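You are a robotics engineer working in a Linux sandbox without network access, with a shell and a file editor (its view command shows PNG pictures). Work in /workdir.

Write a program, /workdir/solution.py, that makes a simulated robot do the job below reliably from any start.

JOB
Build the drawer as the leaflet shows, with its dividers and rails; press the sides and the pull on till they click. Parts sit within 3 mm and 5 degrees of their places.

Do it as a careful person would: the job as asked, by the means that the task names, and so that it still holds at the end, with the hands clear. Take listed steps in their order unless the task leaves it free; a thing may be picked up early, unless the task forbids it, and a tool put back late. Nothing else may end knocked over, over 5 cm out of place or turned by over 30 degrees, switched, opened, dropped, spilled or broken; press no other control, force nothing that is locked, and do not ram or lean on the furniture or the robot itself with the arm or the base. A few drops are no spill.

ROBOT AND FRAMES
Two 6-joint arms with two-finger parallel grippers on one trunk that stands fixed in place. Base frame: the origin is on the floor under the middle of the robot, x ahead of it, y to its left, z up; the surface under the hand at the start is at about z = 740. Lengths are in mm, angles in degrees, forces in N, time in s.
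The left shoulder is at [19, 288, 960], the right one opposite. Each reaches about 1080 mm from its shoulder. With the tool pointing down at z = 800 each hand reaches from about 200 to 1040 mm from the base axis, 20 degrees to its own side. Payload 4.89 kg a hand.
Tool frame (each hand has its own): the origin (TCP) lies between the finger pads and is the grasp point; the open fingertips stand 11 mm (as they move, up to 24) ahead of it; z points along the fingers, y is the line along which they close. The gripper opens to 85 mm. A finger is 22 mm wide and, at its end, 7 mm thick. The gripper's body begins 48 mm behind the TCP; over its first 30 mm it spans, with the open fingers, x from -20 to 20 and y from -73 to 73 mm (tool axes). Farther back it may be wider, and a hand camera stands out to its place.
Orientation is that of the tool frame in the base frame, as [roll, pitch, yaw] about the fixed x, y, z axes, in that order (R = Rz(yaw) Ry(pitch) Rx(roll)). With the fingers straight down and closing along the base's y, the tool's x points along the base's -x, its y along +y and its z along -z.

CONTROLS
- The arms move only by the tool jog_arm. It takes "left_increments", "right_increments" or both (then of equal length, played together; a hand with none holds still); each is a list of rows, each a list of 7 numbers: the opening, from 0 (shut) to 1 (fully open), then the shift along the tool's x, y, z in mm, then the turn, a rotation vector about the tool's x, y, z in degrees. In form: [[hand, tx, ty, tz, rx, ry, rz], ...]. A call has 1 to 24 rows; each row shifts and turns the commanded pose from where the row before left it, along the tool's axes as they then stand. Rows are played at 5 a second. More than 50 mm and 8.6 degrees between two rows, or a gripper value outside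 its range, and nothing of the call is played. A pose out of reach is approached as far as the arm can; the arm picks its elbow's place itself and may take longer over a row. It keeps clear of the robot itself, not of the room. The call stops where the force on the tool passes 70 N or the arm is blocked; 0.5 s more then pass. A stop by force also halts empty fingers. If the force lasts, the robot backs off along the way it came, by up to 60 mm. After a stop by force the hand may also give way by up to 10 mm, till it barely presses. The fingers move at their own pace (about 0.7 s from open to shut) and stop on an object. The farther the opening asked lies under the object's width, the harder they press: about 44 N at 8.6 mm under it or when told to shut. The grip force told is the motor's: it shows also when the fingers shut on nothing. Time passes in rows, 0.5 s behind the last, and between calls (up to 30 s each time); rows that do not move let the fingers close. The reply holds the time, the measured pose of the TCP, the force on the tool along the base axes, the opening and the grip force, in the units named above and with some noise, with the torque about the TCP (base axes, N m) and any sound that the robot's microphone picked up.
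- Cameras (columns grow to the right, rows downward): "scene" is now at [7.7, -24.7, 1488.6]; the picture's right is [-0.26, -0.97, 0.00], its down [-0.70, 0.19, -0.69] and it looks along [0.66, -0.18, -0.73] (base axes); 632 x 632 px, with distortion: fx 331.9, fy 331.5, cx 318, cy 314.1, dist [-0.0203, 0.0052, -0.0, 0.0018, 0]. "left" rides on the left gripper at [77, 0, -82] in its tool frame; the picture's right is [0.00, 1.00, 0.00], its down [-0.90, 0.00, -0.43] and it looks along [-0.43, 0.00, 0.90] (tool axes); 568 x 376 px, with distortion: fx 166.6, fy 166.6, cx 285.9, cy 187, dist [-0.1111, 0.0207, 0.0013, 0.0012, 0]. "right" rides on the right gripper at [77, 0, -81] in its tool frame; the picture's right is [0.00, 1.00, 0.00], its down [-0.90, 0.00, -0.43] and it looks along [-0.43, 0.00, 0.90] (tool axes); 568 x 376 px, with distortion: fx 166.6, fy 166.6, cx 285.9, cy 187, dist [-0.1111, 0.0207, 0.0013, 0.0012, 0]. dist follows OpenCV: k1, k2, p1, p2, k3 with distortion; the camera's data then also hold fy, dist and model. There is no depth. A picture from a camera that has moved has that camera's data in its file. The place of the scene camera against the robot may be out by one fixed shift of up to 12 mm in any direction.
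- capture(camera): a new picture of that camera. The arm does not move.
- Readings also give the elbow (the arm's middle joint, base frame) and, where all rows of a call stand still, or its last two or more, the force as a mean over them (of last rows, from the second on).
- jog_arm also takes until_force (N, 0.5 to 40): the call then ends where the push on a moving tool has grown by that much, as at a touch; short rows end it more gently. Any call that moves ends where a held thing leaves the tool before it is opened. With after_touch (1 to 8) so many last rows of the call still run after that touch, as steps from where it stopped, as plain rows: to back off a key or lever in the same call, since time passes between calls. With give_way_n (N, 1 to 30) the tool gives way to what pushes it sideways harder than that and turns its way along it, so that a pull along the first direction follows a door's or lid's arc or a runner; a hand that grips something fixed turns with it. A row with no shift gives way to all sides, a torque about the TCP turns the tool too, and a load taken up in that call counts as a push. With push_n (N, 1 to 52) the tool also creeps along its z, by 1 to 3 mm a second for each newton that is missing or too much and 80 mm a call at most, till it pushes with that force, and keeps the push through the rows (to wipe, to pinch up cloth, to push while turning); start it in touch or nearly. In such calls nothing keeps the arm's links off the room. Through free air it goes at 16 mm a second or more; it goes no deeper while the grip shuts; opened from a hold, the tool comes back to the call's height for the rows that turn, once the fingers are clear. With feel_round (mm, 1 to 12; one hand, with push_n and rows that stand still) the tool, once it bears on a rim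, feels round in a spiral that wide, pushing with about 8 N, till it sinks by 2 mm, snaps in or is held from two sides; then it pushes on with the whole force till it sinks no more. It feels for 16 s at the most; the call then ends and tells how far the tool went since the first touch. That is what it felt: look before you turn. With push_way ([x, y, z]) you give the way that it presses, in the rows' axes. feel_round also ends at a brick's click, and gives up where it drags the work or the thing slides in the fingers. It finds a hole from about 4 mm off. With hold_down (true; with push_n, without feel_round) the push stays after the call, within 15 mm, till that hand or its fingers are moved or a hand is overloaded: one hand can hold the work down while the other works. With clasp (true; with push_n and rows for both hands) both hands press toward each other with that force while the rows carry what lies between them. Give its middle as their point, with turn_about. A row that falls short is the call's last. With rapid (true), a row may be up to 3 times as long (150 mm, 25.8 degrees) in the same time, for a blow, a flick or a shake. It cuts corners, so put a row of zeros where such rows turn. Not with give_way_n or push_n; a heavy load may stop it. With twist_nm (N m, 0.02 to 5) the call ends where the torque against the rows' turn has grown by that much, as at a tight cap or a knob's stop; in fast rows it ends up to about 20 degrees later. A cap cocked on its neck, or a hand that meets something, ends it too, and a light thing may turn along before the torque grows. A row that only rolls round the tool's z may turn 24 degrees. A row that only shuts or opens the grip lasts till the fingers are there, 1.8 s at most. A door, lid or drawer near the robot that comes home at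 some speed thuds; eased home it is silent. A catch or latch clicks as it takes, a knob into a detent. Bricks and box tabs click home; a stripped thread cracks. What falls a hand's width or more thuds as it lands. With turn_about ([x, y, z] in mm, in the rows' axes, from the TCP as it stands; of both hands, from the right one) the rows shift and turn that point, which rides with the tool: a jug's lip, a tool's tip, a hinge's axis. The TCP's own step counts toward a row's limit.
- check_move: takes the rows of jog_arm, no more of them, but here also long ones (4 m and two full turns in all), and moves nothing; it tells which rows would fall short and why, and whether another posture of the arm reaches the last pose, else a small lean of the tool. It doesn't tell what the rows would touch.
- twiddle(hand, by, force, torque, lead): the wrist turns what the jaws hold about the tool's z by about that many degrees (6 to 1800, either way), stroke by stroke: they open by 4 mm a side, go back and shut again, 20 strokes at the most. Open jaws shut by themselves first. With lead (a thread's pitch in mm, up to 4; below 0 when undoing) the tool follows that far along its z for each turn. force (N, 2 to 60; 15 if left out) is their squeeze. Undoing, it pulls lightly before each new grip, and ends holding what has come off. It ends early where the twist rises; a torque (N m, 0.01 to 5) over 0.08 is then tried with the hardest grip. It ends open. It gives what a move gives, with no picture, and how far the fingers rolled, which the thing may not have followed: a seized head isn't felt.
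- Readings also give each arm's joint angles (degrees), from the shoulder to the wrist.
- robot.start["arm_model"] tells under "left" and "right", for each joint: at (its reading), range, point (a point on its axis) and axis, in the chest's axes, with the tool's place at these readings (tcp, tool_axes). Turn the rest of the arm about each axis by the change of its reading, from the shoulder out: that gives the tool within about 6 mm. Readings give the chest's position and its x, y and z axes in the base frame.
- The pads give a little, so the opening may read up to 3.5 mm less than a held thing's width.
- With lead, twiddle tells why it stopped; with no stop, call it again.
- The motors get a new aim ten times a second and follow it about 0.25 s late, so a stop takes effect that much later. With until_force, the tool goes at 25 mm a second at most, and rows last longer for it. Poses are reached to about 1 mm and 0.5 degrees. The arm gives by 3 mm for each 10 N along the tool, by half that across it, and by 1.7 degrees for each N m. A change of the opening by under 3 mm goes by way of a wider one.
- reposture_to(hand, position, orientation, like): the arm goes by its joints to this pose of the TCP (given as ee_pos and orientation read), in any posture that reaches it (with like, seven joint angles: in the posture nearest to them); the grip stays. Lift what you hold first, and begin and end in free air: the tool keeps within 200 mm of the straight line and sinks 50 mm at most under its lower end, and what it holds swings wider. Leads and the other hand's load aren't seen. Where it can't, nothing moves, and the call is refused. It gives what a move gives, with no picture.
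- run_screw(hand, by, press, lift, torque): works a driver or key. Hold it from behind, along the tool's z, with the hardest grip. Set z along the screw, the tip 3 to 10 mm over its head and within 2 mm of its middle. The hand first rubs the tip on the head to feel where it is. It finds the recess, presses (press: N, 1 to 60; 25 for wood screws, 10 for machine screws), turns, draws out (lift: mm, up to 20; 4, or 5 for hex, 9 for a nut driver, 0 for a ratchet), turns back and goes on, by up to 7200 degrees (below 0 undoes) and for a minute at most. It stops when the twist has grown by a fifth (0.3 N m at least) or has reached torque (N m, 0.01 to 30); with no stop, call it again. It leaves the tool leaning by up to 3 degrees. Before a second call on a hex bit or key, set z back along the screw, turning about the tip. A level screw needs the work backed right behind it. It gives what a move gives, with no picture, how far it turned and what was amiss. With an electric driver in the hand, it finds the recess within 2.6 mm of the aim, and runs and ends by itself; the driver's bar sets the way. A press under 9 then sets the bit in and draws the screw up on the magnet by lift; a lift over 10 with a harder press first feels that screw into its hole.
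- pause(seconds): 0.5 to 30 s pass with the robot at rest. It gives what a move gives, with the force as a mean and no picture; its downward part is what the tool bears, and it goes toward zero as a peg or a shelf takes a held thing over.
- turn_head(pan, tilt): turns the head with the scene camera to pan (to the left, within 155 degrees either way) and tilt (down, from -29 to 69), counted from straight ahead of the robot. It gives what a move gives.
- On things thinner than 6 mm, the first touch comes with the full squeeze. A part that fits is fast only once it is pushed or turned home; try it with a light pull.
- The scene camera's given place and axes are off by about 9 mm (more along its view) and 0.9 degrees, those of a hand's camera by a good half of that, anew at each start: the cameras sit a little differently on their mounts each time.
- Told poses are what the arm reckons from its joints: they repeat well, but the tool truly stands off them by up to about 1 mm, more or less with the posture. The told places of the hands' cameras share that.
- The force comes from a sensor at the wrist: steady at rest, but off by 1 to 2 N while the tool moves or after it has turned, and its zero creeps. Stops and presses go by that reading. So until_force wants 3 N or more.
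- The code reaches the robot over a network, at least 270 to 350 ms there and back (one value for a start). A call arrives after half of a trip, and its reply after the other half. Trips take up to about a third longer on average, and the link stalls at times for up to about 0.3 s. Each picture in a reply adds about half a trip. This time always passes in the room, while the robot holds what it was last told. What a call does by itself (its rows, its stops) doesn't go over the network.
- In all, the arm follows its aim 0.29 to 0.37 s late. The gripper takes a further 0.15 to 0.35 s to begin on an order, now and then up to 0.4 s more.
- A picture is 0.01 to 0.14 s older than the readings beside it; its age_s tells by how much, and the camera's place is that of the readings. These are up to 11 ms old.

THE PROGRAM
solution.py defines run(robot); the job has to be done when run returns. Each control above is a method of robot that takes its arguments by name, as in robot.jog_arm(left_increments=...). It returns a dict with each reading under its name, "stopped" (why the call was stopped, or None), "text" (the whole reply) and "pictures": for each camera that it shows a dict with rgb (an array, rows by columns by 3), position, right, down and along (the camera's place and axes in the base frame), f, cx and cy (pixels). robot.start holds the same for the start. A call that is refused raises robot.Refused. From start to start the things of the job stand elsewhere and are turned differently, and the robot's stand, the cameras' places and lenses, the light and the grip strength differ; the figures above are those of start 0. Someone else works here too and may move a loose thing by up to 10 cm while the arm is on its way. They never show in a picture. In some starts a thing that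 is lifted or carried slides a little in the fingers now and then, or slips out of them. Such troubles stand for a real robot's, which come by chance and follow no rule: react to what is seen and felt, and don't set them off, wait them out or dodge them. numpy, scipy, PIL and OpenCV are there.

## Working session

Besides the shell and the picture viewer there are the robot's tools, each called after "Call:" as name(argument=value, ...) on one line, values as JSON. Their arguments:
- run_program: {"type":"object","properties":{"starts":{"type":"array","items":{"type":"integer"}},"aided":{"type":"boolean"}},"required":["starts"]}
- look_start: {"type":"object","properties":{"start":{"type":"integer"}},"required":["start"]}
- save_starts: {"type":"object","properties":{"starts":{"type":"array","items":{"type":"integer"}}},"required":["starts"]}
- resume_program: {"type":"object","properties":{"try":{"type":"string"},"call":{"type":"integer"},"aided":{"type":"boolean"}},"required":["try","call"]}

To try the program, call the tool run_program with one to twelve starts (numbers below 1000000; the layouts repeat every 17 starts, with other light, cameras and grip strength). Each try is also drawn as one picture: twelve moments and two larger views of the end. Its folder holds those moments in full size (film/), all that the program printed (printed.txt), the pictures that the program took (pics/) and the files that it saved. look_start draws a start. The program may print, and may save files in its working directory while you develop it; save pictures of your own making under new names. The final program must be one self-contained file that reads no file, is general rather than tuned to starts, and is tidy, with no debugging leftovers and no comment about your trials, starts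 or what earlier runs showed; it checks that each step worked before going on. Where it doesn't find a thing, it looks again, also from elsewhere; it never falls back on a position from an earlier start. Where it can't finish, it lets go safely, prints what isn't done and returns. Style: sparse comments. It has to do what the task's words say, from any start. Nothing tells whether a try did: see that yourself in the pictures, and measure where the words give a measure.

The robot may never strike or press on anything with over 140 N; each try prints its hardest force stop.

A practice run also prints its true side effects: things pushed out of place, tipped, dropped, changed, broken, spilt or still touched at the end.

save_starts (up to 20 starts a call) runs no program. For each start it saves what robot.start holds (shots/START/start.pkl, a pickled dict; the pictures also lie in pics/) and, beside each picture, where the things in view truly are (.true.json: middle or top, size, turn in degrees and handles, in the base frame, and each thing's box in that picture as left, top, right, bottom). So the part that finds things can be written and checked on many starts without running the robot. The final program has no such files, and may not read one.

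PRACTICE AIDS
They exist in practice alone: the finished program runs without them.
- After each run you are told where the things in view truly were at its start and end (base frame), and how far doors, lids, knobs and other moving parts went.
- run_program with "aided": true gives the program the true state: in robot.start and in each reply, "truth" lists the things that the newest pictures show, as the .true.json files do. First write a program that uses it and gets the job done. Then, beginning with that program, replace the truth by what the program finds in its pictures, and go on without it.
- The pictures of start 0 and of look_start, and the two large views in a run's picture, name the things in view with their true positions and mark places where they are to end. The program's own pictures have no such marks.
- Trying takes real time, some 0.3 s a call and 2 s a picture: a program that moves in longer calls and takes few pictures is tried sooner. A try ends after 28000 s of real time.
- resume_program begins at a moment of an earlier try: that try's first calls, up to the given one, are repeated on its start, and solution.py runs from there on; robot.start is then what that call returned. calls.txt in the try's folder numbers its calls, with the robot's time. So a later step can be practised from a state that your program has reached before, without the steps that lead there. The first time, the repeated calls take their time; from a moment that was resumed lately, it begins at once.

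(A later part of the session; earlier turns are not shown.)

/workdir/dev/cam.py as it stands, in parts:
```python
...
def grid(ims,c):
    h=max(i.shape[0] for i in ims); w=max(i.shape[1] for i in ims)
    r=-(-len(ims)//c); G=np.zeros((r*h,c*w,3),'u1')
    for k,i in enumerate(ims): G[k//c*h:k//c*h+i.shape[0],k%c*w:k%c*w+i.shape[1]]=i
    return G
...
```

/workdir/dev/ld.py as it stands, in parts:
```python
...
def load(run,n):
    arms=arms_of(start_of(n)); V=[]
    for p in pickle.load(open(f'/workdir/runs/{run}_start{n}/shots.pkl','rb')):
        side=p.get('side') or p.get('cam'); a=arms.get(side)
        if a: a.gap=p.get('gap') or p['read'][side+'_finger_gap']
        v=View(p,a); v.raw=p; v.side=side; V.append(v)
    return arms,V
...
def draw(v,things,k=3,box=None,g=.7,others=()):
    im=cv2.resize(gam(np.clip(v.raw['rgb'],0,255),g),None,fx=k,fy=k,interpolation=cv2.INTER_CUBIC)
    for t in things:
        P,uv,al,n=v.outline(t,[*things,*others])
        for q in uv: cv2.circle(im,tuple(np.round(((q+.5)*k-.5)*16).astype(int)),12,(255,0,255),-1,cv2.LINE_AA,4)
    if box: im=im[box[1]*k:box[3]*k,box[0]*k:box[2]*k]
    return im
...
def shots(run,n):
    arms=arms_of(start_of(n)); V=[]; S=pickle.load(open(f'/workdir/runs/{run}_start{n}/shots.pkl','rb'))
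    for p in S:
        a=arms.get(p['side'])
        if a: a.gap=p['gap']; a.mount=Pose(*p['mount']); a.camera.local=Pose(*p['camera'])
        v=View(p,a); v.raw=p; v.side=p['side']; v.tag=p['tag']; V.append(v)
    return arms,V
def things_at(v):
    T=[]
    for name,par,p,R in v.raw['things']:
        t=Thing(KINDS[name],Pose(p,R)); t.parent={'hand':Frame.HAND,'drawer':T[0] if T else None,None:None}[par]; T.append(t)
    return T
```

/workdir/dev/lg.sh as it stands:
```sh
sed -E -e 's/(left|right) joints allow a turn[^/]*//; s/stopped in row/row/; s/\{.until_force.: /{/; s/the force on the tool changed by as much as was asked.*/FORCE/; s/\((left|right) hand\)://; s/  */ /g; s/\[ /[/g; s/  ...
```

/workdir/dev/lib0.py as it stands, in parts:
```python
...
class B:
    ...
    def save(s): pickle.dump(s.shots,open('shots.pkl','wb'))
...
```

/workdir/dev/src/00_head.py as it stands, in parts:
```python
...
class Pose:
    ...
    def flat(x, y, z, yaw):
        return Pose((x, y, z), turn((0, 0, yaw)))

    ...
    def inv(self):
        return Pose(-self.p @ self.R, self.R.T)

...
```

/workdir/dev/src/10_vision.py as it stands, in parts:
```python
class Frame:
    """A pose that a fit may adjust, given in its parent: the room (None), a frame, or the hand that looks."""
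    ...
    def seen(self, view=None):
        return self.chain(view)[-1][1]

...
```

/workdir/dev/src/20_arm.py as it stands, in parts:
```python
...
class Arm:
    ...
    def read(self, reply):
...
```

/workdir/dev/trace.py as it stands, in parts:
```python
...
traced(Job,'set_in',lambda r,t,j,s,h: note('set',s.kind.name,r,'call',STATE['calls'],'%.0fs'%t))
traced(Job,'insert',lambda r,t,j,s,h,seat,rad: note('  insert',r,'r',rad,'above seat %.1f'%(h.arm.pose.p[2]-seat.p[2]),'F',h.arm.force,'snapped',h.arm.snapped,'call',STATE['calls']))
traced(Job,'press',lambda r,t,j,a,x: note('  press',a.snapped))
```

Call:
run_program(starts=[0,1,3,4,5,6,7,8,9,11], aided=true)

```text
start 0: the program ran to its end; ended at 649 s after 323 calls; force stops 0; side effects: drawer front is still touched; picture: runs/014_start0/film.png
truly, at the start (base frame, mm): drawer bottom middle [690.0, -221.0, 754.0], turned -86.0 degrees; drawer back middle [771.0, -534.0, 799.0], turned -5.0 degrees; drawer front middle [765.0, -596.0, 816.0], turned -5.0 degrees; cross divider middle [671.0, 37.0, 779.0], turned 11.0 degrees; long divider middle [653.0, 128.0, 779.0], turned 11.0 degrees; cross divider middle [662.0, 83.0, 779.0], turned 11.0 degrees; long divider middle [645.0, 173.0, 779.0], turned 11.0 degrees; gallery rail middle [873.0, -65.0, 749.0], turned 171.0 degrees; gallery rail middle [760.0, -407.0, 749.0], turned -91.0 degrees; left drawer side middle [681.0, -15.0, 786.0], turned -79.0 degrees; right drawer side middle [776.0, -469.0, 786.0], turned -95.0 degrees; edge pull middle [873.0, -273.0, 749.0], turned -92.0 degrees; board rack middle [663.0, 81.0, 753.0], turned -79.0 degrees; board rack middle [770.0, -538.0, 753.0], turned -95.0 degrees
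truly, at the end (base frame, mm): drawer bottom middle [686.0, -215.0, 754.0], turned -87.0 degrees; drawer back middle [798.0, -210.0, 806.0], turned -87.0 degrees; drawer front middle [563.0, -237.0, 911.0], turned -86.0 degrees; cross divider middle [719.0, -213.0, 786.0], turned 93.0 degrees; long divider middle [675.0, -176.0, 786.0], turned 3.0 degrees; cross divider middle [635.0, -218.0, 786.0], turned -87.0 degrees; long divider middle [679.0, -255.0, 786.0], turned 3.0 degrees; gallery rail middle [873.0, -65.0, 749.0], turned 171.0 degrees; gallery rail middle [760.0, -407.0, 749.0], turned -91.0 degrees; left drawer side middle [679.0, -90.0, 794.0], turned -87.0 degrees; right drawer side middle [692.0, -340.0, 794.0], turned -87.0 degrees; edge pull middle [873.0, -273.0, 749.0], turned -92.0 degrees; board rack middle [663.0, 81.0, 753.0], turned -79.0 degrees; board rack middle [770.0, -538.0, 753.0], turned -95.0 degrees
the front does not go in

start 1: the program ran to its end; ended at 437 s after 213 calls; force stops 0; side effects: drawer cross2 is still touched; picture: runs/014_start1/film.png
truly, at the start (base frame, mm): drawer bottom middle [660.0, -205.0, 754.0], turned -97.0 degrees; drawer back middle [710.0, -529.0, 799.0], turned 1.0 degrees; drawer front middle [711.0, -591.0, 816.0], turned 1.0 degrees; cross divider middle [675.0, 100.0, 779.0], turned -1.0 degrees; long divider middle [676.0, 192.0, 779.0], turned -1.0 degrees; cross divider middle [675.0, 146.0, 779.0], turned -1.0 degrees; long divider middle [676.0, 238.0, 779.0], turned -1.0 degrees; gallery rail middle [883.0, 183.0, 749.0], turned -28.0 degrees; gallery rail middle [879.0, -344.0, 749.0], turned 179.0 degrees; left drawer side middle [674.0, 47.0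, 786.0], turned -91.0 degrees; right drawer side middle [709.0, -464.0, 786.0], turned -89.0 degrees; edge pull middle [848.0, -110.0, 749.0], turned -96.0 degrees; board rack middle [675.0, 144.0, 753.0], turned -91.0 degrees
truly, at the end (base frame, mm): drawer bottom middle [657.0, -203.0, 754.0], turned -97.0 degrees; drawer back middle [770.0, -217.0, 806.0], turned -97.0 degrees; drawer front middle [711.0, -591.0, 816.0], turned 1.0 degrees; cross divider middle [690.0, -207.0, 786.0], turned 83.0 degrees; long divider middle [675.0, 191.0, 779.0], turned 0.0 degrees; cross divider middle [607.0, -193.0, 860.0], turned -97.0 degrees; long divider middle [676.0, 237.0, 779.0], turned 0.0 degrees; gallery rail middle [883.0, 183.0, 749.0], turned -28.0 degrees; gallery rail middle [879.0, -344.0, 749.0], turned 179.0 degrees; left drawer side middle [673.0, -79.0, 794.0], turned -97.0 degrees; right drawer side middle [642.0, -327.0, 795.0], turned -97.0 degrees; edge pull middle [848.0, -110.0, 749.0], turned -96.0 degrees; board rack middle [675.0, 143.0, 753.0], turned -90.0 degrees; board rack middle [710.0, -533.0, 753.0], turned -89.0 degrees
the cross divider does not go in

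start 3: the program ran to its end; ended at 750 s after 343 calls; force stops 0; side effects: drawer front is still touched; picture: runs/014_start3/film.png
truly, at the start (base frame, mm): drawer bottom middle [680.0, -111.0, 754.0], turned -99.0 degrees; drawer back middle [698.0, -432.0, 799.0], turned 1.0 degrees; drawer front middle [699.0, -494.0, 816.0], turned 1.0 degrees; cross divider middle [692.0, 137.0, 779.0], turned 1.0 degrees; long divider middle [691.0, 229.0, 779.0], turned 1.0 degrees; cross divider middle [691.0, 183.0, 779.0], turned 1.0 degrees; long divider middle [690.0, 275.0, 779.0], turned 1.0 degrees; gallery rail middle [885.0, 64.0, 749.0], turned 10.0 degrees; gallery rail middle [905.0, -410.0, 749.0], turned 11.0 degrees; left drawer side middle [693.0, 84.0, 786.0], turned -89.0 degrees; right drawer side middle [696.0, -367.0, 786.0], turned -89.0 degrees; edge pull middle [896.0, -182.0, 749.0], turned -71.0 degrees; board rack middle [691.0, 181.0, 753.0], turned -89.0 degrees
truly, at the end (base frame, mm): drawer bottom middle [678.0, -108.0, 754.0], turned -99.0 degrees; drawer back middle [789.0, -127.0, 806.0], turned -99.0 degrees; drawer front middle [555.0, -79.0, 904.0], turned -99.0 degrees; cross divider middle [628.0, -100.0, 786.0], turned -99.0 degrees; long divider middle [662.0, -146.0, 786.0], turned -9.0 degrees; cross divider middle [710.0, -114.0, 786.0], turned -99.0 degrees; long divider middle [676.0, -67.0, 786.0], turned -9.0 degrees; gallery rail middle [885.0, 64.0, 749.0], turned 10.0 degrees; gallery rail middle [905.0, -410.0, 749.0], turned 11.0 degrees; left drawer side middle [698.0, 15.0, 794.0], turned -99.0 degrees; right drawer side middle [658.0, -232.0, 794.0], turned -99.0 degrees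; edge pull middle [896.0, -182.0, 749.0], turned -71.0 degrees; board rack middle [691.0, 181.0, 753.0], turned -89.0 degrees; board rack middle [698.0, -436.0, 753.0], turned -89.0 degrees
the front does not go in

start 4: the program ran to its end; ended at 322 s after 152 calls; force stops 0; side effects: drawer back is still touched; picture: runs/014_start4/film.png
truly, at the start (base frame, mm): drawer bottom middle [720.0, -177.0, 754.0], turned -9.0 degrees; drawer back middle [725.0, -544.0, 799.0], turned 13.0 degrees; drawer front middle [739.0, -605.0, 816.0], turned 13.0 degrees; cross divider middle [768.0, 86.0, 779.0], turned 2.0 degrees; long divider middle [764.0, 178.0, 779.0], turned 2.0 degrees; cross divider middle [766.0, 132.0, 779.0], turned 2.0 degrees; long divider middle [762.0, 224.0, 779.0], turned 2.0 degrees; gallery rail middle [953.0, 16.0, 749.0], turned 14.0 degrees; gallery rail middle [931.0, -412.0, 749.0], turned -7.0 degrees; left drawer side middle [770.0, 33.0, 786.0], turned -88.0 degrees; right drawer side middle [771.0, -375.0, 777.0], turned 103.0 degrees; edge pull middle [960.0, -215.0, 749.0], turned -96.0 degrees; board rack middle [766.0, 130.0, 753.0], turned -88.0 degrees; board rack middle [726.0, -548.0, 753.0], turned -77.0 degrees
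truly, at the end (base frame, mm): drawer bottom middle [721.0, -178.0, 754.0], turned -10.0 degrees; drawer back middle [726.0, -67.0, 878.0], turned -9.0 degrees; drawer front middle [739.0, -605.0, 816.0], turned 13.0 degrees; cross divider middle [768.0, 86.0, 779.0], turned 2.0 degrees; long divider middle [764.0, 178.0, 779.0], turned 2.0 degrees; cross divider middle [766.0, 132.0, 779.0], turned 2.0 degrees; long divider middle [762.0, 224.0, 779.0], turned 2.0 degrees; gallery rail middle [953.0, 16.0, 749.0], turned 14.0 degrees; gallery rail middle [931.0, -412.0, 749.0], turned -7.0 degrees; left drawer side middle [597.0, -158.0, 794.0], turned -10.0 degrees; right drawer side middle [844.0, -199.0, 794.0], turned -9.0 degrees; edge pull middle [960.0, -215.0, 749.0], turned -96.0 degrees; board rack middle [766.0, 130.0, 753.0], turned -88.0 degrees
the back does not go in

start 5: the program ran to its end; ended at 343 s after 155 calls; force stops 0; side effects: drawer back is still touched; picture: runs/014_start5/film.png
truly, at the start (base frame, mm): drawer bottom middle [642.0, -121.0, 754.0], turned 90.0 degrees; drawer back middle [662.0, -452.0, 799.0], turned 25.0 degrees; drawer front middle [689.0, -508.0, 816.0], turned 25.0 degrees; cross divider middle [680.0, 122.0, 779.0], turned -5.0 degrees; long divider middle [688.0, 214.0, 779.0], turned -5.0 degrees; cross divider middle [684.0, 168.0, 779.0], turned -5.0 degrees; long divider middle [692.0, 260.0, 779.0], turned -5.0 degrees; gallery rail middle [848.0, 64.0, 749.0], turned 10.0 degrees; gallery rail middle [897.0, -416.0, 749.0], turned -6.0 degrees; left drawer side middle [675.0, 69.0, 786.0], turned -95.0 degrees; right drawer side middle [635.0, -393.0, 786.0], turned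 -65.0 degrees; edge pull middle [867.0, -149.0, 749.0], turned 132.0 degrees; board rack middle [684.0, 166.0, 753.0], turned -95.0 degrees; board rack middle [664.0, -456.0, 753.0], turned -65.0 degrees
truly, at the end (base frame, mm): drawer bottom middle [642.0, -122.0, 754.0], turned 91.0 degrees; drawer back middle [532.0, -134.0, 881.0], turned 91.0 degrees; drawer front middle [689.0, -508.0, 816.0], turned 25.0 degrees; cross divider middle [680.0, 122.0, 779.0], turned -5.0 degrees; long divider middle [688.0, 214.0, 779.0], turned -5.0 degrees; cross divider middle [684.0, 168.0, 779.0], turned -5.0 degrees; long divider middle [692.0, 260.0, 779.0], turned -5.0 degrees; gallery rail middle [848.0, 64.0, 749.0], turned 10.0 degrees; gallery rail middle [897.0, -416.0, 749.0], turned -6.0 degrees; left drawer side middle [644.0, -247.0, 794.0], turned 90.0 degrees; right drawer side middle [641.0, 3.0, 794.0], turned 91.0 degrees; edge pull middle [867.0, -149.0, 749.0], turned 132.0 degrees; board rack middle [664.0, -456.0, 753.0], turned -65.0 degrees; board rack middle [684.0, 166.0, 753.0], turned -95.0 degrees
the back does not go in

start 6: the program ran to its end; ended at 215 s after 95 calls; force stops 0; side effects: drawer side l is still touched; picture: runs/014_start6/film.png
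truly, at the start (base frame, mm): drawer bottom middle [714.0, -159.0, 754.0], turned -84.0 degrees; drawer back middle [743.0, -465.0, 799.0], turned -6.0 degrees; drawer front middle [736.0, -527.0, 816.0], turned -6.0 degrees; cross divider middle [736.0, 135.0, 779.0], turned 2.0 degrees; long divider middle [733.0, 227.0, 779.0], turned 2.0 degrees; cross divider middle [734.0, 181.0, 779.0], turned 2.0 degrees; long divider middle [732.0, 273.0, 779.0], turned 2.0 degrees; gallery rail middle [936.0, -24.0, 749.0], turned -15.0 degrees; gallery rail middle [769.0, -330.0, 749.0], turned -91.0 degrees; left drawer side middle [738.0, 82.0, 786.0], turned -88.0 degrees; right drawer side middle [750.0, -400.0, 786.0], turned -96.0 degrees; edge pull middle [911.0, -227.0, 749.0], turned -96.0 degrees; board rack middle [735.0, 179.0, 753.0], turned -88.0 degrees; board rack middle [742.0, -469.0, 753.0], turned -96.0 degrees
truly, at the end (base frame, mm): drawer bottom middle [711.0, -158.0, 758.0], turned -85.0 degrees; drawer back middle [743.0, -465.0, 799.0], turned -6.0 degrees; drawer front middle [736.0, -527.0, 816.0], turned -6.0 degrees; cross divider middle [736.0, 135.0, 779.0], turned 2.0 degrees; long divider middle [733.0, 227.0, 779.0], turned 2.0 degrees; cross divider middle [735.0, 181.0, 779.0], turned 2.0 degrees; long divider middle [732.0, 273.0, 779.0], turned 2.0 degrees; gallery rail middle [936.0, -24.0, 749.0], turned -15.0 degrees; gallery rail middle [769.0, -330.0, 749.0], turned -91.0 degrees; left drawer side middle [700.0, -34.0, 800.0], turned -85.0 degrees; right drawer side middle [750.0, -400.0, 786.0], turned -96.0 degrees; edge pull middle [911.0, -227.0, 749.0], turned -96.0 degrees; board rack middle [735.0, 179.0, 753.0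], turned -88.0 degrees; board rack middle [742.0, -469.0, 753.0], turned -96.0 degrees
the left side does not go in

start 7: the program ran to its end; ended at 759 s after 365 calls; force stops 0; side effects: drawer rail2 is still touched; picture: runs/014_start7/film.png
truly, at the start (base frame, mm): drawer bottom middle [712.0, -250.0, 754.0], turned 6.0 degrees; drawer back middle [750.0, -505.0, 799.0], turned 0.0 degrees; drawer front middle [817.0, -666.0, 807.0], turned 3.0 degrees; cross divider middle [716.0, 87.0, 779.0], turned -2.0 degrees; long divider middle [719.0, 179.0, 779.0], turned -2.0 degrees; cross divider middle [717.0, 133.0, 779.0], turned -2.0 degrees; long divider middle [720.0, 225.0, 779.0], turned -2.0 degrees; gallery rail middle [875.0, 39.0, 749.0], turned -1.0 degrees; gallery rail middle [910.0, -385.0, 749.0], turned 177.0 degrees; left drawer side middle [689.0, -48.0, 777.0], turned -88.0 degrees; right drawer side middle [750.0, -440.0, 786.0], turned -90.0 degrees; edge pull middle [935.0, -121.0, 749.0], turned -89.0 degrees; board rack middle [750.0, -509.0, 753.0], turned -90.0 degrees; board rack middle [717.0, 131.0, 753.0], turned -92.0 degrees
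truly, at the end (base frame, mm): drawer bottom middle [712.0, -252.0, 754.0], turned 6.0 degrees; drawer back middle [701.0, -139.0, 806.0], turned 6.0 degrees; drawer front middle [725.0, -378.0, 808.0], turned 6.0 degrees; cross divider middle [708.0, -219.0, 786.0], turned 6.0 degrees; long divider middle [673.0, -265.0, 786.0], turned -84.0 degrees; cross divider middle [717.0, -302.0, 786.0], turned 6.0 degrees; long divider middle [752.0, -256.0, 786.0], turned -84.0 degrees; gallery rail middle [613.0, -268.0, 851.0], turned 6.0 degrees; gallery rail middle [812.0, -247.0, 851.0], turned 6.0 degrees; left drawer side middle [588.0, -265.0, 794.0], turned 6.0 degrees; right drawer side middle [836.0, -239.0, 794.0], turned 6.0 degrees; edge pull middle [935.0, -121.0, 749.0], turned -89.0 degrees; drawer leaflet middle [1115.0, -244.0, 873.0], turned -90.0 degrees; board rack middle [750.0, -509.0, 753.0], turned -90.0 degrees; board rack middle [717.0, 130.0, 753.0], turned -92.0 degrees
the right arm does not get to [ 808. -209.  862.]

start 8: the program ran to its end; ended at 327 s after 156 calls; force stops 0; side effects: drawer back is still touched; picture: runs/014_start8/film.png
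truly, at the start (base frame, mm): drawer bottom middle [722.0, -254.0, 754.0], turned -98.0 degrees; drawer back middle [767.0, -544.0, 799.0], turned 2.0 degrees; drawer front middle [726.0, -750.0, 807.0], turned -19.0 degrees; cross divider middle [701.0, 17.0, 779.0], turned 8.0 degrees; long divider middle [688.0, 108.0, 779.0], turned 8.0 degrees; cross divider middle [695.0, 63.0, 779.0], turned 8.0 degrees; long divider middle [682.0, 154.0, 779.0], turned 8.0 degrees; gallery rail middle [907.0, -76.0, 749.0], turned -5.0 degrees; gallery rail middle [981.0, -515.0, 749.0], turned 173.0 degrees; left drawer side middle [714.0, -70.0, 777.0], turned 92.0 degrees; right drawer side middle [765.0, -479.0, 786.0], turned -88.0 degrees; edge pull middle [949.0, -302.0, 749.0], turned -102.0 degrees; board rack middle [695.0, 61.0, 753.0], turned -82.0 degrees; board rack middle [768.0, -548.0, 753.0], turned -88.0 degrees
truly, at the end (base frame, mm): drawer bottom middle [720.0, -254.0, 754.0], turned -97.0 degrees; drawer back middle [832.0, -260.0, 884.0], turned -96.0 degrees; drawer front middle [726.0, -750.0, 807.0], turned -19.0 degrees; cross divider middle [701.0, 17.0, 779.0], turned 8.0 degrees; long divider middle [688.0, 108.0, 779.0], turned 8.0 degrees; cross divider middle [695.0, 63.0, 779.0], turned 8.0 degrees; long divider middle [682.0, 154.0, 779.0], turned 8.0 degrees; gallery rail middle [907.0, -76.0, 749.0], turned -5.0 degrees; gallery rail middle [981.0, -515.0, 749.0], turned 173.0 degrees; left drawer side middle [737.0, -130.0, 794.0], turned -97.0 degrees; right drawer side middle [704.0, -378.0, 794.0], turned -97.0 degrees; edge pull middle [949.0, -302.0, 749.0], turned -102.0 degrees; drawer leaflet middle [1118.0, -355.0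, 873.0], turned -92.0 degrees; board rack middle [768.0, -548.0, 753.0], turned -88.0 degrees; board rack middle [695.0, 61.0, 753.0], turned -82.0 degrees
the back does not go in

start 9: the program ran to its end; ended at 808 s after 411 calls; force stops 0; side effects: drawer pull is still touched; picture: runs/014_start9/film.png
truly, at the start (base frame, mm): drawer bottom middle [653.0, -225.0, 754.0], turned -96.0 degrees; drawer back middle [673.0, -488.0, 799.0], turned -3.0 degrees; drawer front middle [669.0, -551.0, 816.0], turned -3.0 degrees; cross divider middle [690.0, 37.0, 779.0], turned 5.0 degrees; long divider middle [683.0, 129.0, 779.0], turned 5.0 degrees; cross divider middle [687.0, 83.0, 779.0], turned 5.0 degrees; long divider middle [679.0, 175.0, 779.0], turned 5.0 degrees; gallery rail middle [866.0, 27.0, 749.0], turned 1.0 degrees; gallery rail middle [881.0, -462.0, 749.0], turned 16.0 degrees; left drawer side middle [694.0, -16.0, 786.0], turned -85.0 degrees; right drawer side middle [676.0, -424.0, 786.0], turned -93.0 degrees; edge pull middle [863.0, -213.0, 749.0], turned -98.0 degrees; board rack middle [687.0, 81.0, 753.0], turned -85.0 degrees; board rack middle [673.0, -492.0, 753.0], turned -93.0 degrees; drawer leaflet middle [1018.0, -117.0, 873.0], turned -92.0 degrees
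truly, at the end (base frame, mm): drawer bottom middle [653.0, -226.0, 754.0], turned -96.0 degrees; drawer back middle [765.0, -238.0, 806.0], turned -96.0 degrees; drawer front middle [527.0, -212.0, 808.0], turned -96.0 degrees; cross divider middle [686.0, -229.0, 786.0], turned 84.0 degrees; long divider middle [648.0, -184.0, 786.0], turned -6.0 degrees; cross divider middle [602.0, -220.0, 786.0], turned 84.0 degrees; long divider middle [640.0, -264.0, 786.0], turned -6.0 degrees; gallery rail middle [635.0, -325.0, 851.0], turned -96.0 degrees; gallery rail middle [657.0, -126.0, 851.0], turned 84.0 degrees; left drawer side middle [666.0, -102.0, 794.0], turned -96.0 degrees; right drawer side middle [639.0, -350.0, 794.0], turned -96.0 degrees; edge pull middle [508.0, -210.0, 868.0], turned 84.0 degrees; board rack middle [673.0, -492.0, 753.0], turned -93.0 degrees; board rack middle [687.0, 81.0, 753.0], turned -85.0 degrees
the right arm does not get to [ 508. -211.  880.]

start 11: the program ran to its end; ended at 649 s after 320 calls; force stops 0; side effects: drawer front is still touched; picture: runs/014_start11/film.png
truly, at the start (base frame, mm): drawer bottom middle [726.0, 348.0, 754.0], turned 35.0 degrees; drawer back middle [932.0, 194.0, 799.0], turned 44.0 degrees; drawer front middle [975.0, 149.0, 816.0], turned 44.0 degrees; cross divider middle [516.0, 531.0, 779.0], turned 48.0 degrees; long divider middle [448.0, 592.0, 779.0], turned 48.0 degrees; cross divider middle [482.0, 562.0, 779.0], turned 48.0 degrees; long divider middle [414.0, 623.0, 779.0], turned 48.0 degrees; gallery rail middle [701.0, 665.0, 749.0], turned 44.0 degrees; gallery rail middle [1022.0, 366.0, 749.0], turned 41.0 degrees; left drawer side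 middle [556.0, 495.0, 786.0], turned -42.0 degrees; right drawer side middle [887.0, 240.0, 786.0], turned -46.0 degrees; edge pull middle [872.0, 505.0, 749.0], turned -45.0 degrees; board rack middle [484.0, 560.0, 753.0], turned -42.0 degrees
truly, at the end (base frame, mm): drawer bottom middle [727.0, 346.0, 754.0], turned 35.0 degrees; drawer back middle [662.0, 438.0, 806.0], turned 35.0 degrees; drawer front middle [793.0, 239.0, 905.0], turned 34.0 degrees; cross divider middle [756.0, 304.0, 786.0], turned 35.0 degrees; long divider middle [765.0, 362.0, 786.0], turned -55.0 degrees; cross divider middle [708.0, 373.0, 786.0], turned 35.0 degrees; long divider middle [699.0, 316.0, 786.0], turned -55.0 degrees; gallery rail middle [701.0, 665.0, 749.0], turned 44.0 degrees; gallery rail middle [1022.0, 366.0, 749.0], turned 41.0 degrees; left drawer side middle [624.0, 274.0, 794.0], turned 35.0 degrees; right drawer side middle [829.0, 417.0, 794.0], turned 35.0 degrees; board rack middle [935.0, 191.0, 753.0], turned -46.0 degrees; drawer leaflet middle [1031.0, 577.0, 873.0], turned -49.0 degrees
the front does not go in
```

```bash
cd /workdir; for n in 0 1 3 4 5 6 7 8 9 11; do echo == $n $(tail -1 runs/014_start$n/log.txt); sh dev/lg.sh 014_start$n 175 | grep -E "^STEP|insert" | sed -E 's/STEP (.{5}).*/\n\1/; s/ insert //; s/above seat //; s/ F .*snapped False.*//;s/ F .*snapped True.*/ snap/; s/ r / /; s/True/T/; s/False/F/' | tr '\n' ' ' | tr -s ' '; echo; done; sh dev/lg.sh 014_start4 175 | sed -n '/STEP back/,$p'
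```

```text
== 0 END 323 calls 133 shots 1579 s jog 599 capture 235
 left T 1.2 -0.3 snap right T 1.2 -1.1 snap back T 1.2 -0.3 cross T 1.2 -1.4 cross T 1.2 -1.3 long T 1.2 -0.1 long T 1.2 -0.1 front F 1.2 42.9 F 1.8 65.9 F 2.4 64.0 
== 1 END 213 calls 94 shots 1283 s jog 375 capture 170
 left T 1.2 1.5 snap right T 1.2 -1.0 snap back T 1.2 -0.2 cross T 1.2 1.1 cross F 1.2 41.6 F 1.8 44.1 snap F 2.4 43.9 snap 
== 3 END 343 calls 137 shots 1658 s jog 666 capture 250
 left T 1.2 1.7 snap right T 1.2 0.8 snap back T 1.2 -0.4 cross T 1.2 -1.2 cross T 1.2 -1.2 long F 1.2 27.7 T 1.8 -2.2 long T 1.2 -1.1 front F 1.2 40.4 snap F 1.8 41.1 snap F 2.4 40.7 snap 
== 4 END 152 calls 68 shots 1070 s jog 248 capture 118
 left T 1.2 2.9 snap right T 1.2 2.5 snap back F 1.2 47.8 F 1.8 47.4 F 2.4 47.5 
== 5 END 155 calls 68 shots 1161 s jog 290 capture 133
 left T 1.2 1.5 snap right T 1.2 2.5 snap back F 1.2 47.3 F 1.8 47.4 F 2.4 46.3 
== 6 END 95 calls 43 shots 982 s jog 168 capture 83
 left F 1.2 7.9 snap F 1.8 8.9 snap F 2.4 9.5 snap 
== 7 END 365 calls 149 shots 1680 s jog 655 capture 273
 left T 1.2 0.9 snap right T 1.2 -0.7 snap back T 1.2 -0.4 cross T 1.2 -1.6 cross T 1.2 -0.9 long T 1.2 -1.2 long T 1.2 -0.5 front T 1.2 -0.4 rail T 1.2 -0.1 rail T 1.2 0.1 
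== 8 END 156 calls 69 shots 1131 s jog 281 capture 129
 left T 1.2 0.0 snap right T 1.2 0.6 snap back F 1.2 42.5 F 1.8 42.3 F 2.4 42.3 
== 9 END 411 calls 168 shots 1700 s jog 674 capture 284
 left T 1.2 -0.2 snap right T 1.2 0.5 snap back T 1.2 -0.3 cross T 1.2 -0.6 cross T 1.2 -1.2 long T 1.2 -0.9 long T 1.2 -1.2 front F 1.2 88.5 T 1.8 -1.3 rail T 1.2 -0.8 rail T 1.2 -0.9 pull F 1.2 14.1 T 1.8 -1.3 
== 11 END 320 calls 132 shots 1593 s jog 590 capture 239
 left T 1.2 1.5 snap right T 1.2 -1.8 snap back T 1.2 -0.1 cross T 1.2 -1.8 cross T 1.2 -1.3 long T 1.2 -1.4 long T 1.2 -0.8 front F 1.2 89.3 F 1.8 72.9 F 2.4 57.8 
STEP back call 104
 there True #48 [724. -543.4 849. 13.1] [0.69 0.75] like 0.97
 there True #49 [723.8 -543.6 849. 13.1] [0.71 0.72 0.79] like 0.98
take back True right grip [-20. 0. -8.] (0.0, ([0., 0.])) gap 32.0 12.0 held [19.74 0. 9.04 0. -0.1 0.] F [0.2 -0.4 -2.6] call 113 20s
 line #50 drawer [717.2 -179. 756. -9.] s 0.67 0.58 held [19.84 0.1 9.11 0. -0.07 -0.01] off [2.24 -49.84 -162.63 -0.3 0.06 -0.26] seat z 846.9
 line #52 drawer [717.2 -178.6 756. -9.] s 0.61 0.43 held [20.02 0.24 9.02 0. -0.09 -0.05] off [-0.45 -1.24 -99.77 0.2 -0.36 -0.13] seat z 847.3
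 line #54 drawer [717.3 -178.5 756. -8.9] s 0.61 0.51 held [21.03 0.24 8.98 0. -0.1 -0.03] off [0.1 0.8 -83.33 -0.25 -0.14 0.67] seat z 847.4
 jog 126 r 17 {12} [715.1 -66.7 895.1] F [0. -0.7 4.3] T [-0.01 0.29 0.] gap 12.0 / row 10 FORCE
 line #56 drawer [718.4 -178.3 756. -9.] s 0.49 0.13 held [21.23 -0.02 9. 0. -0.09 0.06] off [-0.51 -1.31 -47.9 0.29 -0.01 -0.55] seat z 847.2
 jog 129 r 24 {10} [714.8 -66.6 895.2] F [0.3 -0.1 0.9] T [-0.06 -0.12 -0.01] gap 12.0 / row 6 FORCE
 insert False r 1.2 above seat 47.8 F [0.3 -0.1 0.9] snapped False call 129
 line #58 drawer [718.1 -178.2 756. -9.2] s 0.58 0.14 held [21.25 -0.15 9.02 -0. -0.09 0.1] off [0.97 -1.96 -82.58 0.27 0.18 -0.81] seat z 846.8
 jog 136 r 17 {12} [715.8 -64.2 894.2] F [-0.2 0.2 1.4] T [0.01 -0.04 -0.01] gap 12.0 / row 10 FORCE
 line #60 drawer [719.3 -177.1 756. -9.5] s 0.62 0.16 held [21.2 -0.31 9.04 -0. -0.08 0.13] off [0.8 -0.62 -46.31 -0.13 -0.48 -0.11] seat z 847.6
 jog 139 r 24 {10} [715.7 -64. 894.2] F [0.6 0. 1.1] T [0. 0.07 0.02] gap 12.0 / row 5 FORCE
 insert False r 1.8 above seat 47.4 F [0.6 0. 1.1] snapped False call 139
 line #62 drawer [718.2 -178.4 756. -9.2] s 0.58 0.17 held [21.68 -0.55 9.01 -0. -0.09 0.21] off [-1.63 0.41 -81.02 -0.08 0.09 0.17] seat z 846.8
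 jog 146 r 17 {12} [714.8 -63.7 894.3] F [-0.2 0.2 1.] T [0.02 -0.09 0.01] gap 12.0 / row 10 FORCE
 line #64 drawer [719.4 -177. 756. -9.6] s 0.63 0.18 held [21.03 -0.58 9.01 -0. -0.09 0.23] off [2.32 -0.73 -46.39 -0.17 -0.4 -0.51] seat z 847.9
 jog 149 r 24 {10} [714.9 -63.9 894.3] F [0.5 1.2 1.3] T [-0.01 0.02 -0.04] gap 12.0 / row 5 FORCE
 insert False r 2.4 above seat 47.5 F [0.5 1.2 1.3] snapped False call 149
 line #66 drawer [718.3 -178.3 756. -9.3] s 0.61 0.17 held [21.05 -0.62 8.99 -0. -0.1 0.28] off [1.36 -0.83 -81.39 -0.2 0.17 -0.26] seat z 846.9
set_in TROUBLE the back does not go in
END 152 calls 68 shots 1070 s jog 248 capture 118
```

```bash
cd /workdir && grep -h "heard" runs/014_start{1,3,6}/log.txt | sed -E 's/T \[[^]]*\]//' | cut -c1-220; cat > /tmp/a.py <<'E'
exec(open('/workdir/dev/ld.py').read())
arms,V=shots('014',4)
print(V[54].raw['truth'][:3] if isinstance(V[54].raw['truth'],list) else V[54].raw['truth'])
ims=[]
for i in (54,56):
    v=V[i]; T=things_at(v)
    ims.append(draw(v,[],3,(160,20,420,330),.55))
save('a',grid(ims,2))
E
python3 /tmp/a.py
```

```text
   jog 69 r 8 {'until_force': 10} [675.1 -78.6 823. ] F [-0.2  0.1 -1.3]  gap 14.0 right joints allow a turn about the tool's z of: [150.0, -200.0] / heard: snap / stopped in row 8 (right hand): the force on the tool cha
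   jog 99 r 8 {'until_force': 10} [ 644.3 -333.2  822.7] F [ 1.1  0.5 -4.9]  gap 14.0 right joints allow a turn about the tool's z of: [170.0, -170.0] / heard: snap / stopped in row 8 (right hand): the force on the tool 
   jog 187 l 17 {'until_force': 12} [ 607.9 -182.5  872.7] F [-1.3 -4.5  0.3]  gap 8.0 left joints allow a turn about the tool's z of: [110.0, -230.0] / heard: pop / stopped in row 6 (left hand): the force on the tool ch
   jog 190 l 24 {'until_force': 10} [ 608.4 -178.6  851.4] F [ 0.6 -0.2 -0.2]  gap 8.0 left joints allow a turn about the tool's z of: [110.0, -230.0] / heard: pop / stopped in row 20 (left hand): the force on the tool c
   jog 197 l 17 {'until_force': 12} [ 608.9 -178.1  853.4] F [0.8 0.1 0.6]  gap 8.0 left joints allow a turn about the tool's z of: [110.0, -230.0] / heard: snap / stopped in row 11 (left hand): the force on the tool cha
   jog 70 l 9 {'until_force': 10} [701.1  14.9 823.2] F [-0.3  0.7 -1.5]  gap 13.9 left joints allow a turn about the tool's z of: [180.0, -160.0] / heard: snap / stopped in row 8 (left hand): the force on the tool chang
   jog 101 r 9 {'until_force': 10} [ 661.  -238.   829.8] F [ 0.2  0.8 -2. ]  gap 13.9 right joints allow a turn about the tool's z of: [160.0, -190.0] / heard: snap / stopped in row 9 (right hand): the force on the tool
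   jog 311 r 16 {'until_force': 12} [546.8 -81.7 927.4] F [-1.  -0.6 -5.1]  gap 18.2 right joints allow a turn about the tool's z of: [50.0, -290.0] / heard: pop / stopped in row 6 (right hand): the force on the tool cha
   jog 314 r 24 {'until_force': 10} [546.5 -80.  908. ] F [ 0.2  0.2 -1.8]  gap 18.2 right joints allow a turn about the tool's z of: [50.0, -290.0] / heard: snap / stopped in row 17 (right hand): the force on the tool c
   jog 72 l 10 {'until_force': 10} [702.5 -31.4 829.5] F [ 0.4 -0.2 -1.7]  gap 14.0 left joints allow a turn about the tool's z of: [200.0, -140.0] / heard: snap / stopped in row 6 (left hand): the force on the tool chan
[{'name': 'drawer bottom', 'centre': [719.0, -179.0, 754.0], 'size': [270.0, 250.0, 28.0], 'yaw': -9.0, 'tilt': 0, 'foot_top_z': [740.0, 768.0]}, {'name': 'drawer back', 'centre': [734.0, -68.0, 884.0], 'size': [241.0, 12.0, 100.0], 'yaw': -10.0, 'tilt': 3, 'foot_top_z': [828.0, 939.0]}, {'name': 'drawer front', 'centre': [739.0, -605.0, 816.0], 'size': [300.0, 34.0, 134.0], 'yaw': 13.0, 'tilt': 0, 'foot_top_z': [749.0, 883.0]}]
```

View /workdir/view/a.png

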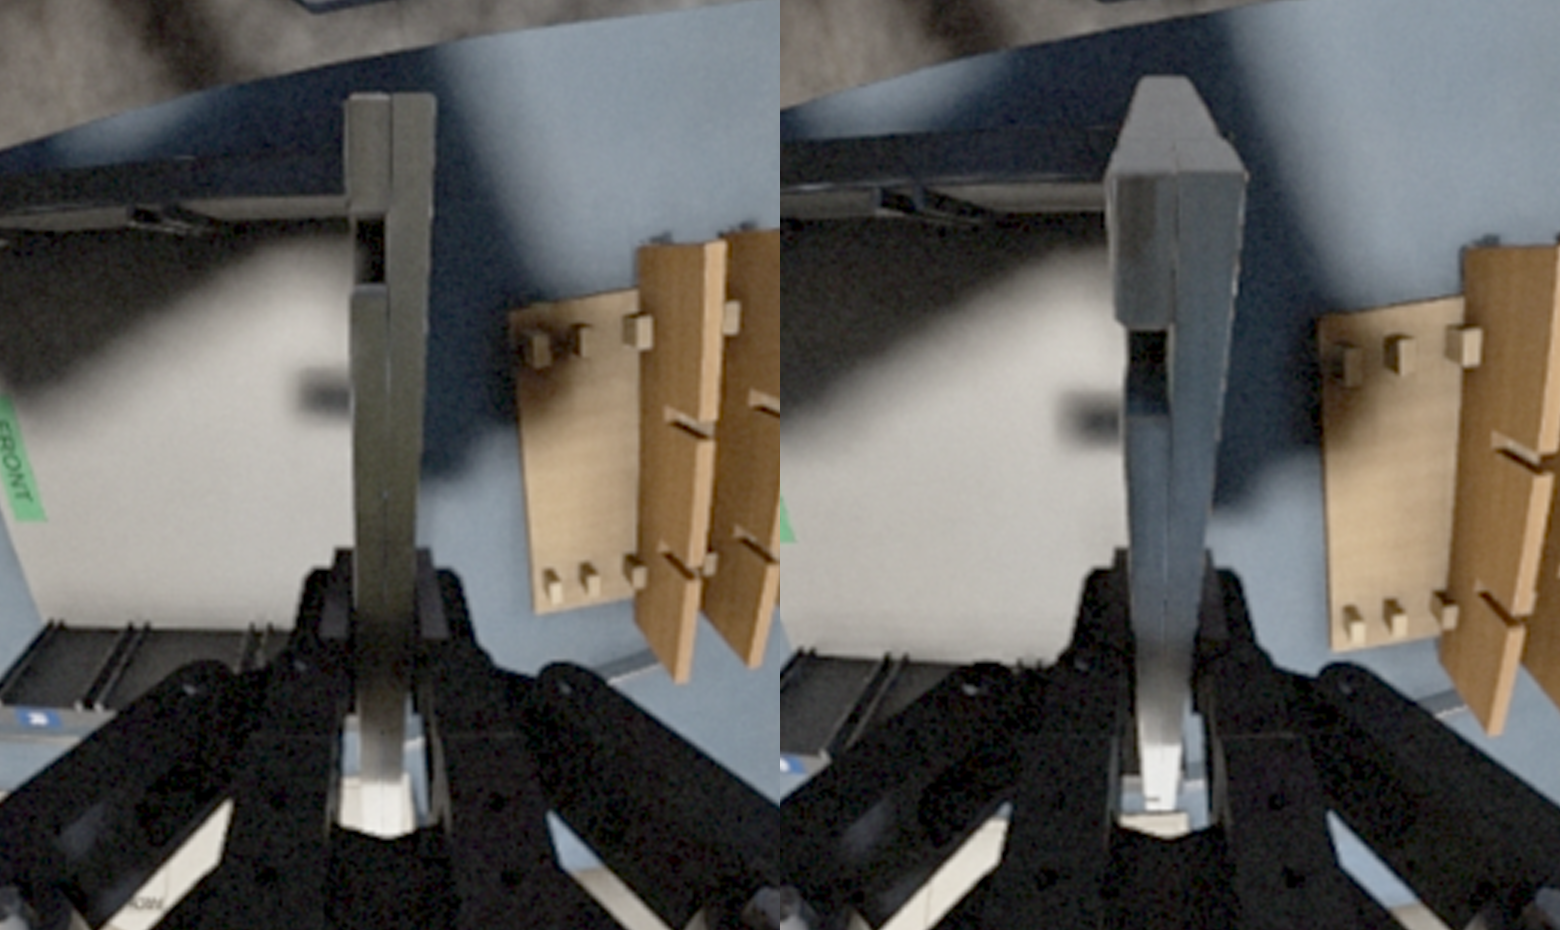

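```bash
cd /workdir && cat >> dev/ld.py <<'E'
NAMES={'left side':'left drawer side','right side':'right drawer side','back':'drawer back','front':'drawer front','cross divider':'cross divider','long divider':'long divider','rail':'gallery rail','pull':'edge pull','bottom':'drawer bottom'}
def true_of(V,i,t):
    c=t.seen(V[i])((0,0,-t.shape.size[2]/2))
    for k in (i,i+1):
        L=[x for x in (V[k].raw['truth'] if k<len(V) else None) or [] if x['name']==NAMES[t.kind.name] and np.linalg.norm(np.array(x['centre'])-c)<40]
        if L: return L[0]
E
cat > /tmp/a.py <<'E'
exec(open('/workdir/dev/ld.py').read())
for n in (0,1,3,4,5,6,7,8,9,11):
    arms,V=shots('014',n); last=None; print('\n==',n,end='')
    for i,v in enumerate(V):
        if v.tag!='line_up' or v.side=='scene': continue
        T=things_at(v); t=[t for t in T if t.parent is Frame.HAND][0]
        key=len([x for x in T if x.parent is T[0]])
        if key!=last: print('\n',v.side[0],t.kind.name[:5],end=' '); k=0; P0=t.local
        last=key; k+=1; t.local=P0
        if k>4: continue
        x=true_of(V,i,t)
        if not x: print('--',end=' | '); continue
        off={'left side':-3,'right side':3,'front':8}.get(t.kind.name,0)
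        P=t.seen(v); c=P((0,off,-t.shape.size[2]/2)); d=(np.array(x['centre'])-c)@P.R
        print('%2.0f %2.0f %2.0f h%d'%(*d,x['foot_top_z'][1]-x['foot_top_z'][0]-t.shape.size[2]),end=' | ')
E
python3 /tmp/a.py | sed 's/-0 / 0 /g' | tr -s ' '
```

```text
== 0
 r left 0 0 0 h1 | 0 0 0 h1 | 1 0 0 h0 | 0 0 0 h0 | 
 r right 1 -1 0 h0 | 1 0 1 h0 | 1 0 0 h1 | 1 0 0 h1 | 
 r back 1 2 0 h1 | 1 2 0 h1 | 1 3 0 h2 | 0 2 0 h0 | 
 r cross 1 0 0 h0 | 1 0 0 h0 | 1 0 0 h0 | 1 1 0 h0 | 
 r cross -1 -2 0 h0 | 0 -2 0 h0 | -1 -2 0 h1 | -1 -2 0 h1 | 
 r long -1 0 1 h0 | -1 0 0 h1 | -1 0 1 h1 | -1 0 0 h1 | 
 r long -2 0 0 h2 | -1 0 0 h0 | -1 0 0 h0 | -2 0 0 h2 | 
 r front 1 2 -1 h0 | 1 2 -1 h2 | 0 2 0 h2 | 13 1 6 h103 | 
== 1
 r left -2 0 0 h0 | -1 1 0 h0 | -1 0 0 h2 | -1 0 0 h1 | 
 r right -1 0 0 h1 | -1 1 0 h1 | -1 0 1 h2 | -1 0 0 h1 | 
 r back -2 -1 0 h1 | -2 -1 0 h0 | -1 -1 0 h1 | -2 -1 0 h1 | 
 r cross 0 1 -4 h7 | -1 1 -3 h9 | 0 1 -4 h7 | -1 1 -3 h5 | 
 l cross 1 0 -5 h11 | 1 1 -5 h11 | 1 1 -5 h11 | 1 0 -5 h30 | 
== 3
 l left -1 0 0 h0 | -1 0 0 h2 | -1 0 0 h2 | -1 1 0 h2 | 
 r right -2 -1 1 h1 | -2 -1 0 h1 | -2 0 0 h4 | -2 -1 0 h1 | 
 r back -1 -2 0 h0 | -2 -2 0 h0 | -2 -2 0 h1 | -2 -2 0 h4 | 
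 l cross 0 1 0 h1 | 0 1 -1 h1 | 0 1 0 h1 | 0 1 1 h1 | 
 l cross 0 1 0 h1 | 1 0 0 h1 | 1 1 0 h2 | 0 1 0 h1 | 
 l long 1 0 0 h1 | 0 0 0 h1 | 0 0 0 h1 | 1 0 1 h1 | 
 l long 1 0 0 h0 | 1 0 0 h0 | 0 0 0 h0 | 1 0 0 h0 | 
 r front -1 -2 0 h4 | -2 -2 0 h0 | -1 -2 0 h3 | -6 -2 -1 h44 | 
== 4
 r left -1 -1 -3 h0 | -1 -2 -2 h1 | -1 -2 -2 h0 | -1 -1 -3 h0 | 
 r right -1 -1 0 h2 | -1 -1 -2 h1 | 0 -1 -3 h0 | 0 -1 -2 h1 | 
 r back 1 0 -1 h1 | 0 0 -6 h12 | 0 0 -6 h11 | -9 0 -9 h79 | 
== 5
 r left -1 0 0 h1 | 0 0 0 h1 | 0 0 0 h1 | 0 0 0 h0 | 
 r right 0 0 -4 h2 | 0 0 -4 h0 | 0 1 -3 h0 | 0 0 -3 h1 | 
 r back -3 0 -7 h18 | -4 0 -7 h17 | -4 0 -6 h17 | -11 0 -10 h77 | 
== 6
 l left -1 0 0 h0 | -1 0 -7 h4 | -1 0 -6 h4 | -1 0 -6 h1 | 
== 7
 r left 1 -1 0 h1 | 1 -1 0 h1 | 1 -1 -1 h0 | 1 -1 0 h0 | 
 r right 0 -1 0 h1 | 1 -2 0 h1 | 0 -1 0 h1 | 0 -1 -1 h2 | 
 r back 0 1 0 h0 | 0 0 0 h0 | 0 0 0 h1 | 0 0 0 h3 | 
 r cross 0 0 0 h1 | 0 0 0 h0 | -1 0 0 h0 | -1 0 0 h1 | 
 r cross 0 0 -1 h1 | -1 0 0 h1 | -1 0 0 h1 | 0 0 0 h1 | 
 r long 1 1 -1 h1 | 1 1 0 h1 | 1 1 0 h0 | 0 1 0 h0 | 
 r long 1 1 -1 h1 | 1 1 -1 h0 | 1 1 0 h1 | 1 1 -1 h1 | 
 r front 0 1 0 h0 | 0 0 0 h1 | 0 0 0 h1 | 0 0 0 h2 | 
 l rail 0 0 0 h18 | 0 1 0 h0 | 1 0 0 h0 | 1 1 0 h0 | 
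 r rail 0 1 -1 h1 | 0 1 0 h2 | 0 0 0 h1 | -1 1 0 h1 | 
== 8
 r left 1 -3 0 h0 | 1 -3 0 h0 | 1 -3 0 h1 | 2 -3 0 h0 | 
 r right -1 0 0 h1 | 0 0 -1 h1 | -1 -1 0 h0 | 0 -1 0 h2 | 
 r back 0 2 -1 h0 | 0 2 0 h0 | 0 2 -1 h1 | -7 2 -6 h77 | 
== 9
 r left -1 1 0 h1 | -1 0 0 h2 | 0 0 -1 h0 | -1 1 0 h0 | 
 r right 0 1 0 h1 | 0 0 0 h2 | 0 1 0 h2 | 0 0 0 h1 | 
 r back -1 1 0 h2 | 0 2 0 h0 | -1 1 0 h1 | 0 1 -1 h0 | 
 r cross 1 0 1 h1 | 1 1 0 h0 | 1 0 0 h0 | 1 1 0 h1 | 
 r cross 1 0 0 h1 | 0 0 0 h1 | 1 0 0 h0 | 0 0 0 h1 | 
 r long -1 -1 0 h1 | -1 -1 0 h1 | 0 0 0 h1 | -1 -1 0 h1 | 
 r long -1 0 0 h1 | -1 -1 -1 h1 | -1 0 1 h1 | -1 -1 0 h0 | 
 r front -1 2 1 h3 | -1 2 0 h2 | -1 2 0 h1 | -1 1 0 h0 | 
 r rail 0 -1 0 h0 | 0 -1 0 h0 | 0 -1 0 h1 | 0 -1 0 h0 | 
 r rail 0 0 0 h0 | -1 1 0 h2 | -1 1 -1 h1 | -1 0 -1 h1 | 
 r pull 1 1 0 h0 | 1 1 0 h1 | 1 0 1 h2 | 1 1 0 h0 | 
== 11
 l left -2 1 0 h0 | -2 0 0 h0 | -2 1 0 h1 | -2 0 0 h0 | 
 l right -2 1 0 h1 | -1 1 0 h1 | -2 1 0 h1 | -2 1 0 h0 | 
 l back -1 0 1 h1 | -1 0 0 h1 | -1 0 0 h0 | -1 1 0 h0 | 
 l cross 1 0 0 h2 | 1 0 1 h0 | 1 0 0 h0 | 0 0 1 h1 | 
 l cross 1 0 0 h1 | 1 0 0 h0 | 1 0 0 h0 | 1 0 0 h0 | 
 l long 1 0 1 h0 | 0 0 1 h1 | 0 0 0 h0 | 0 -1 0 h1 | 
 l long 0 0 1 h1 | 0 0 0 h2 | 0 -1 0 h1 | 1 0 0 h2 | 
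 l front 0 0 0 h1 | 0 0 0 h1 | 0 0 0 h0 | 0 0 1 h0 | 
```

```bash
cd /workdir && cat > /tmp/a.py <<'E'
exec(open('/workdir/dev/ld.py').read())
import collections
R=collections.defaultdict(list)
for run,n in [('013',0),('013',3)]+[('014',n) for n in (0,1,3,4,5,7,8,9,11)]:
    S=pickle.load(open(f'/workdir/runs/{run}_start{n}/shots.pkl','rb')); D=collections.defaultdict(list)
    for p in S:
        L=p['truth'] or []; b=[x for x in L if x['name']=='drawer bottom']
        if not b or not p['things']: continue
        b=b[0]; yaw=Pose(*p['things'][0][2:]).yaw
        B=Pose.flat(*b['centre'][:2],756,yaw).inv()
        for x in L:
            c=B(x['centre'])
            if abs(c[0])<135 and abs(c[1])<150 and x is not b and x['tilt']==0 and any(abs(x['foot_top_z'][1]-756-h)<1.5 and k in x['name'] for k,h in(('side',75),('back',100),('divider',60),('front',120),('rail',104),('pull',122))):
                D[(x['name'],int(np.sign(round(c[0]/30))),int(np.sign(round(c[1]/30))))].append([*c,x['foot_top_z'][1]-756])
    for k in D: R[k].append(np.mean(D[k],0))
for k in sorted(R): print(k,len(R[k]),np.mean(R[k],0),np.std(R[k],0))
E
python3 /tmp/a.py; cat > /tmp/b.py <<'E'
exec(open('/workdir/dev/ld.py').read())
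ims=[]
for n in (0,7,9,3):
    arms,V=shots('014',n)
    I=[i for i,v in enumerate(V) if v.tag=='set_in' and v.side!='scene']
    for i in I[:2]:
        v=V[i]; T=things_at(v); t=[x for x in T if x.parent is T[0]][-1]
        ims.append(draw(v,[],3,(230,20,340,290),.5))
save('a',grid(ims[:6],6))
E
python3 /tmp/b.py
```

```text
('cross divider', 0, -1) 6 [ -0.2  -51.14  30.    60.  ] [0.26 0.46 0.   0.  ]
('cross divider', 0, 1) 7 [-0.11 32.95 30.   60.  ] [0.35 0.37 0.   0.  ]
('drawer back', 0, 1) 7 [ -0.29 112.75  50.   100.  ] [0.55 0.31 0.   0.  ]
('drawer front', 0, -1) 3 [   0.   -126.91   52.    119.  ] [0.14 0.29 0.   0.  ]
('gallery rail', -1, 0) 3 [-99.96  -6.63  95.   104.  ] [0.12 0.84 0.   0.  ]
('gallery rail', 1, 0) 2 [100.01  -6.47  95.   104.  ] [0.27 0.71 0.   0.  ]
('left drawer side', -1, 0) 11 [-125.04   -0.27   38.     75.  ] [0.26 0.38 0.01 0.  ]
('long divider', -1, 0) 6 [-40.63  -9.05  30.    60.  ] [0.35 0.5  0.   0.  ]
('long divider', 1, 0) 6 [39.77 -8.69 30.   60.  ] [0.48 0.74 0.   0.  ]
('right drawer side', 1, 0) 11 [125.03   0.05  38.01  75.01] [0.26 0.35 0.03 0.03]
```

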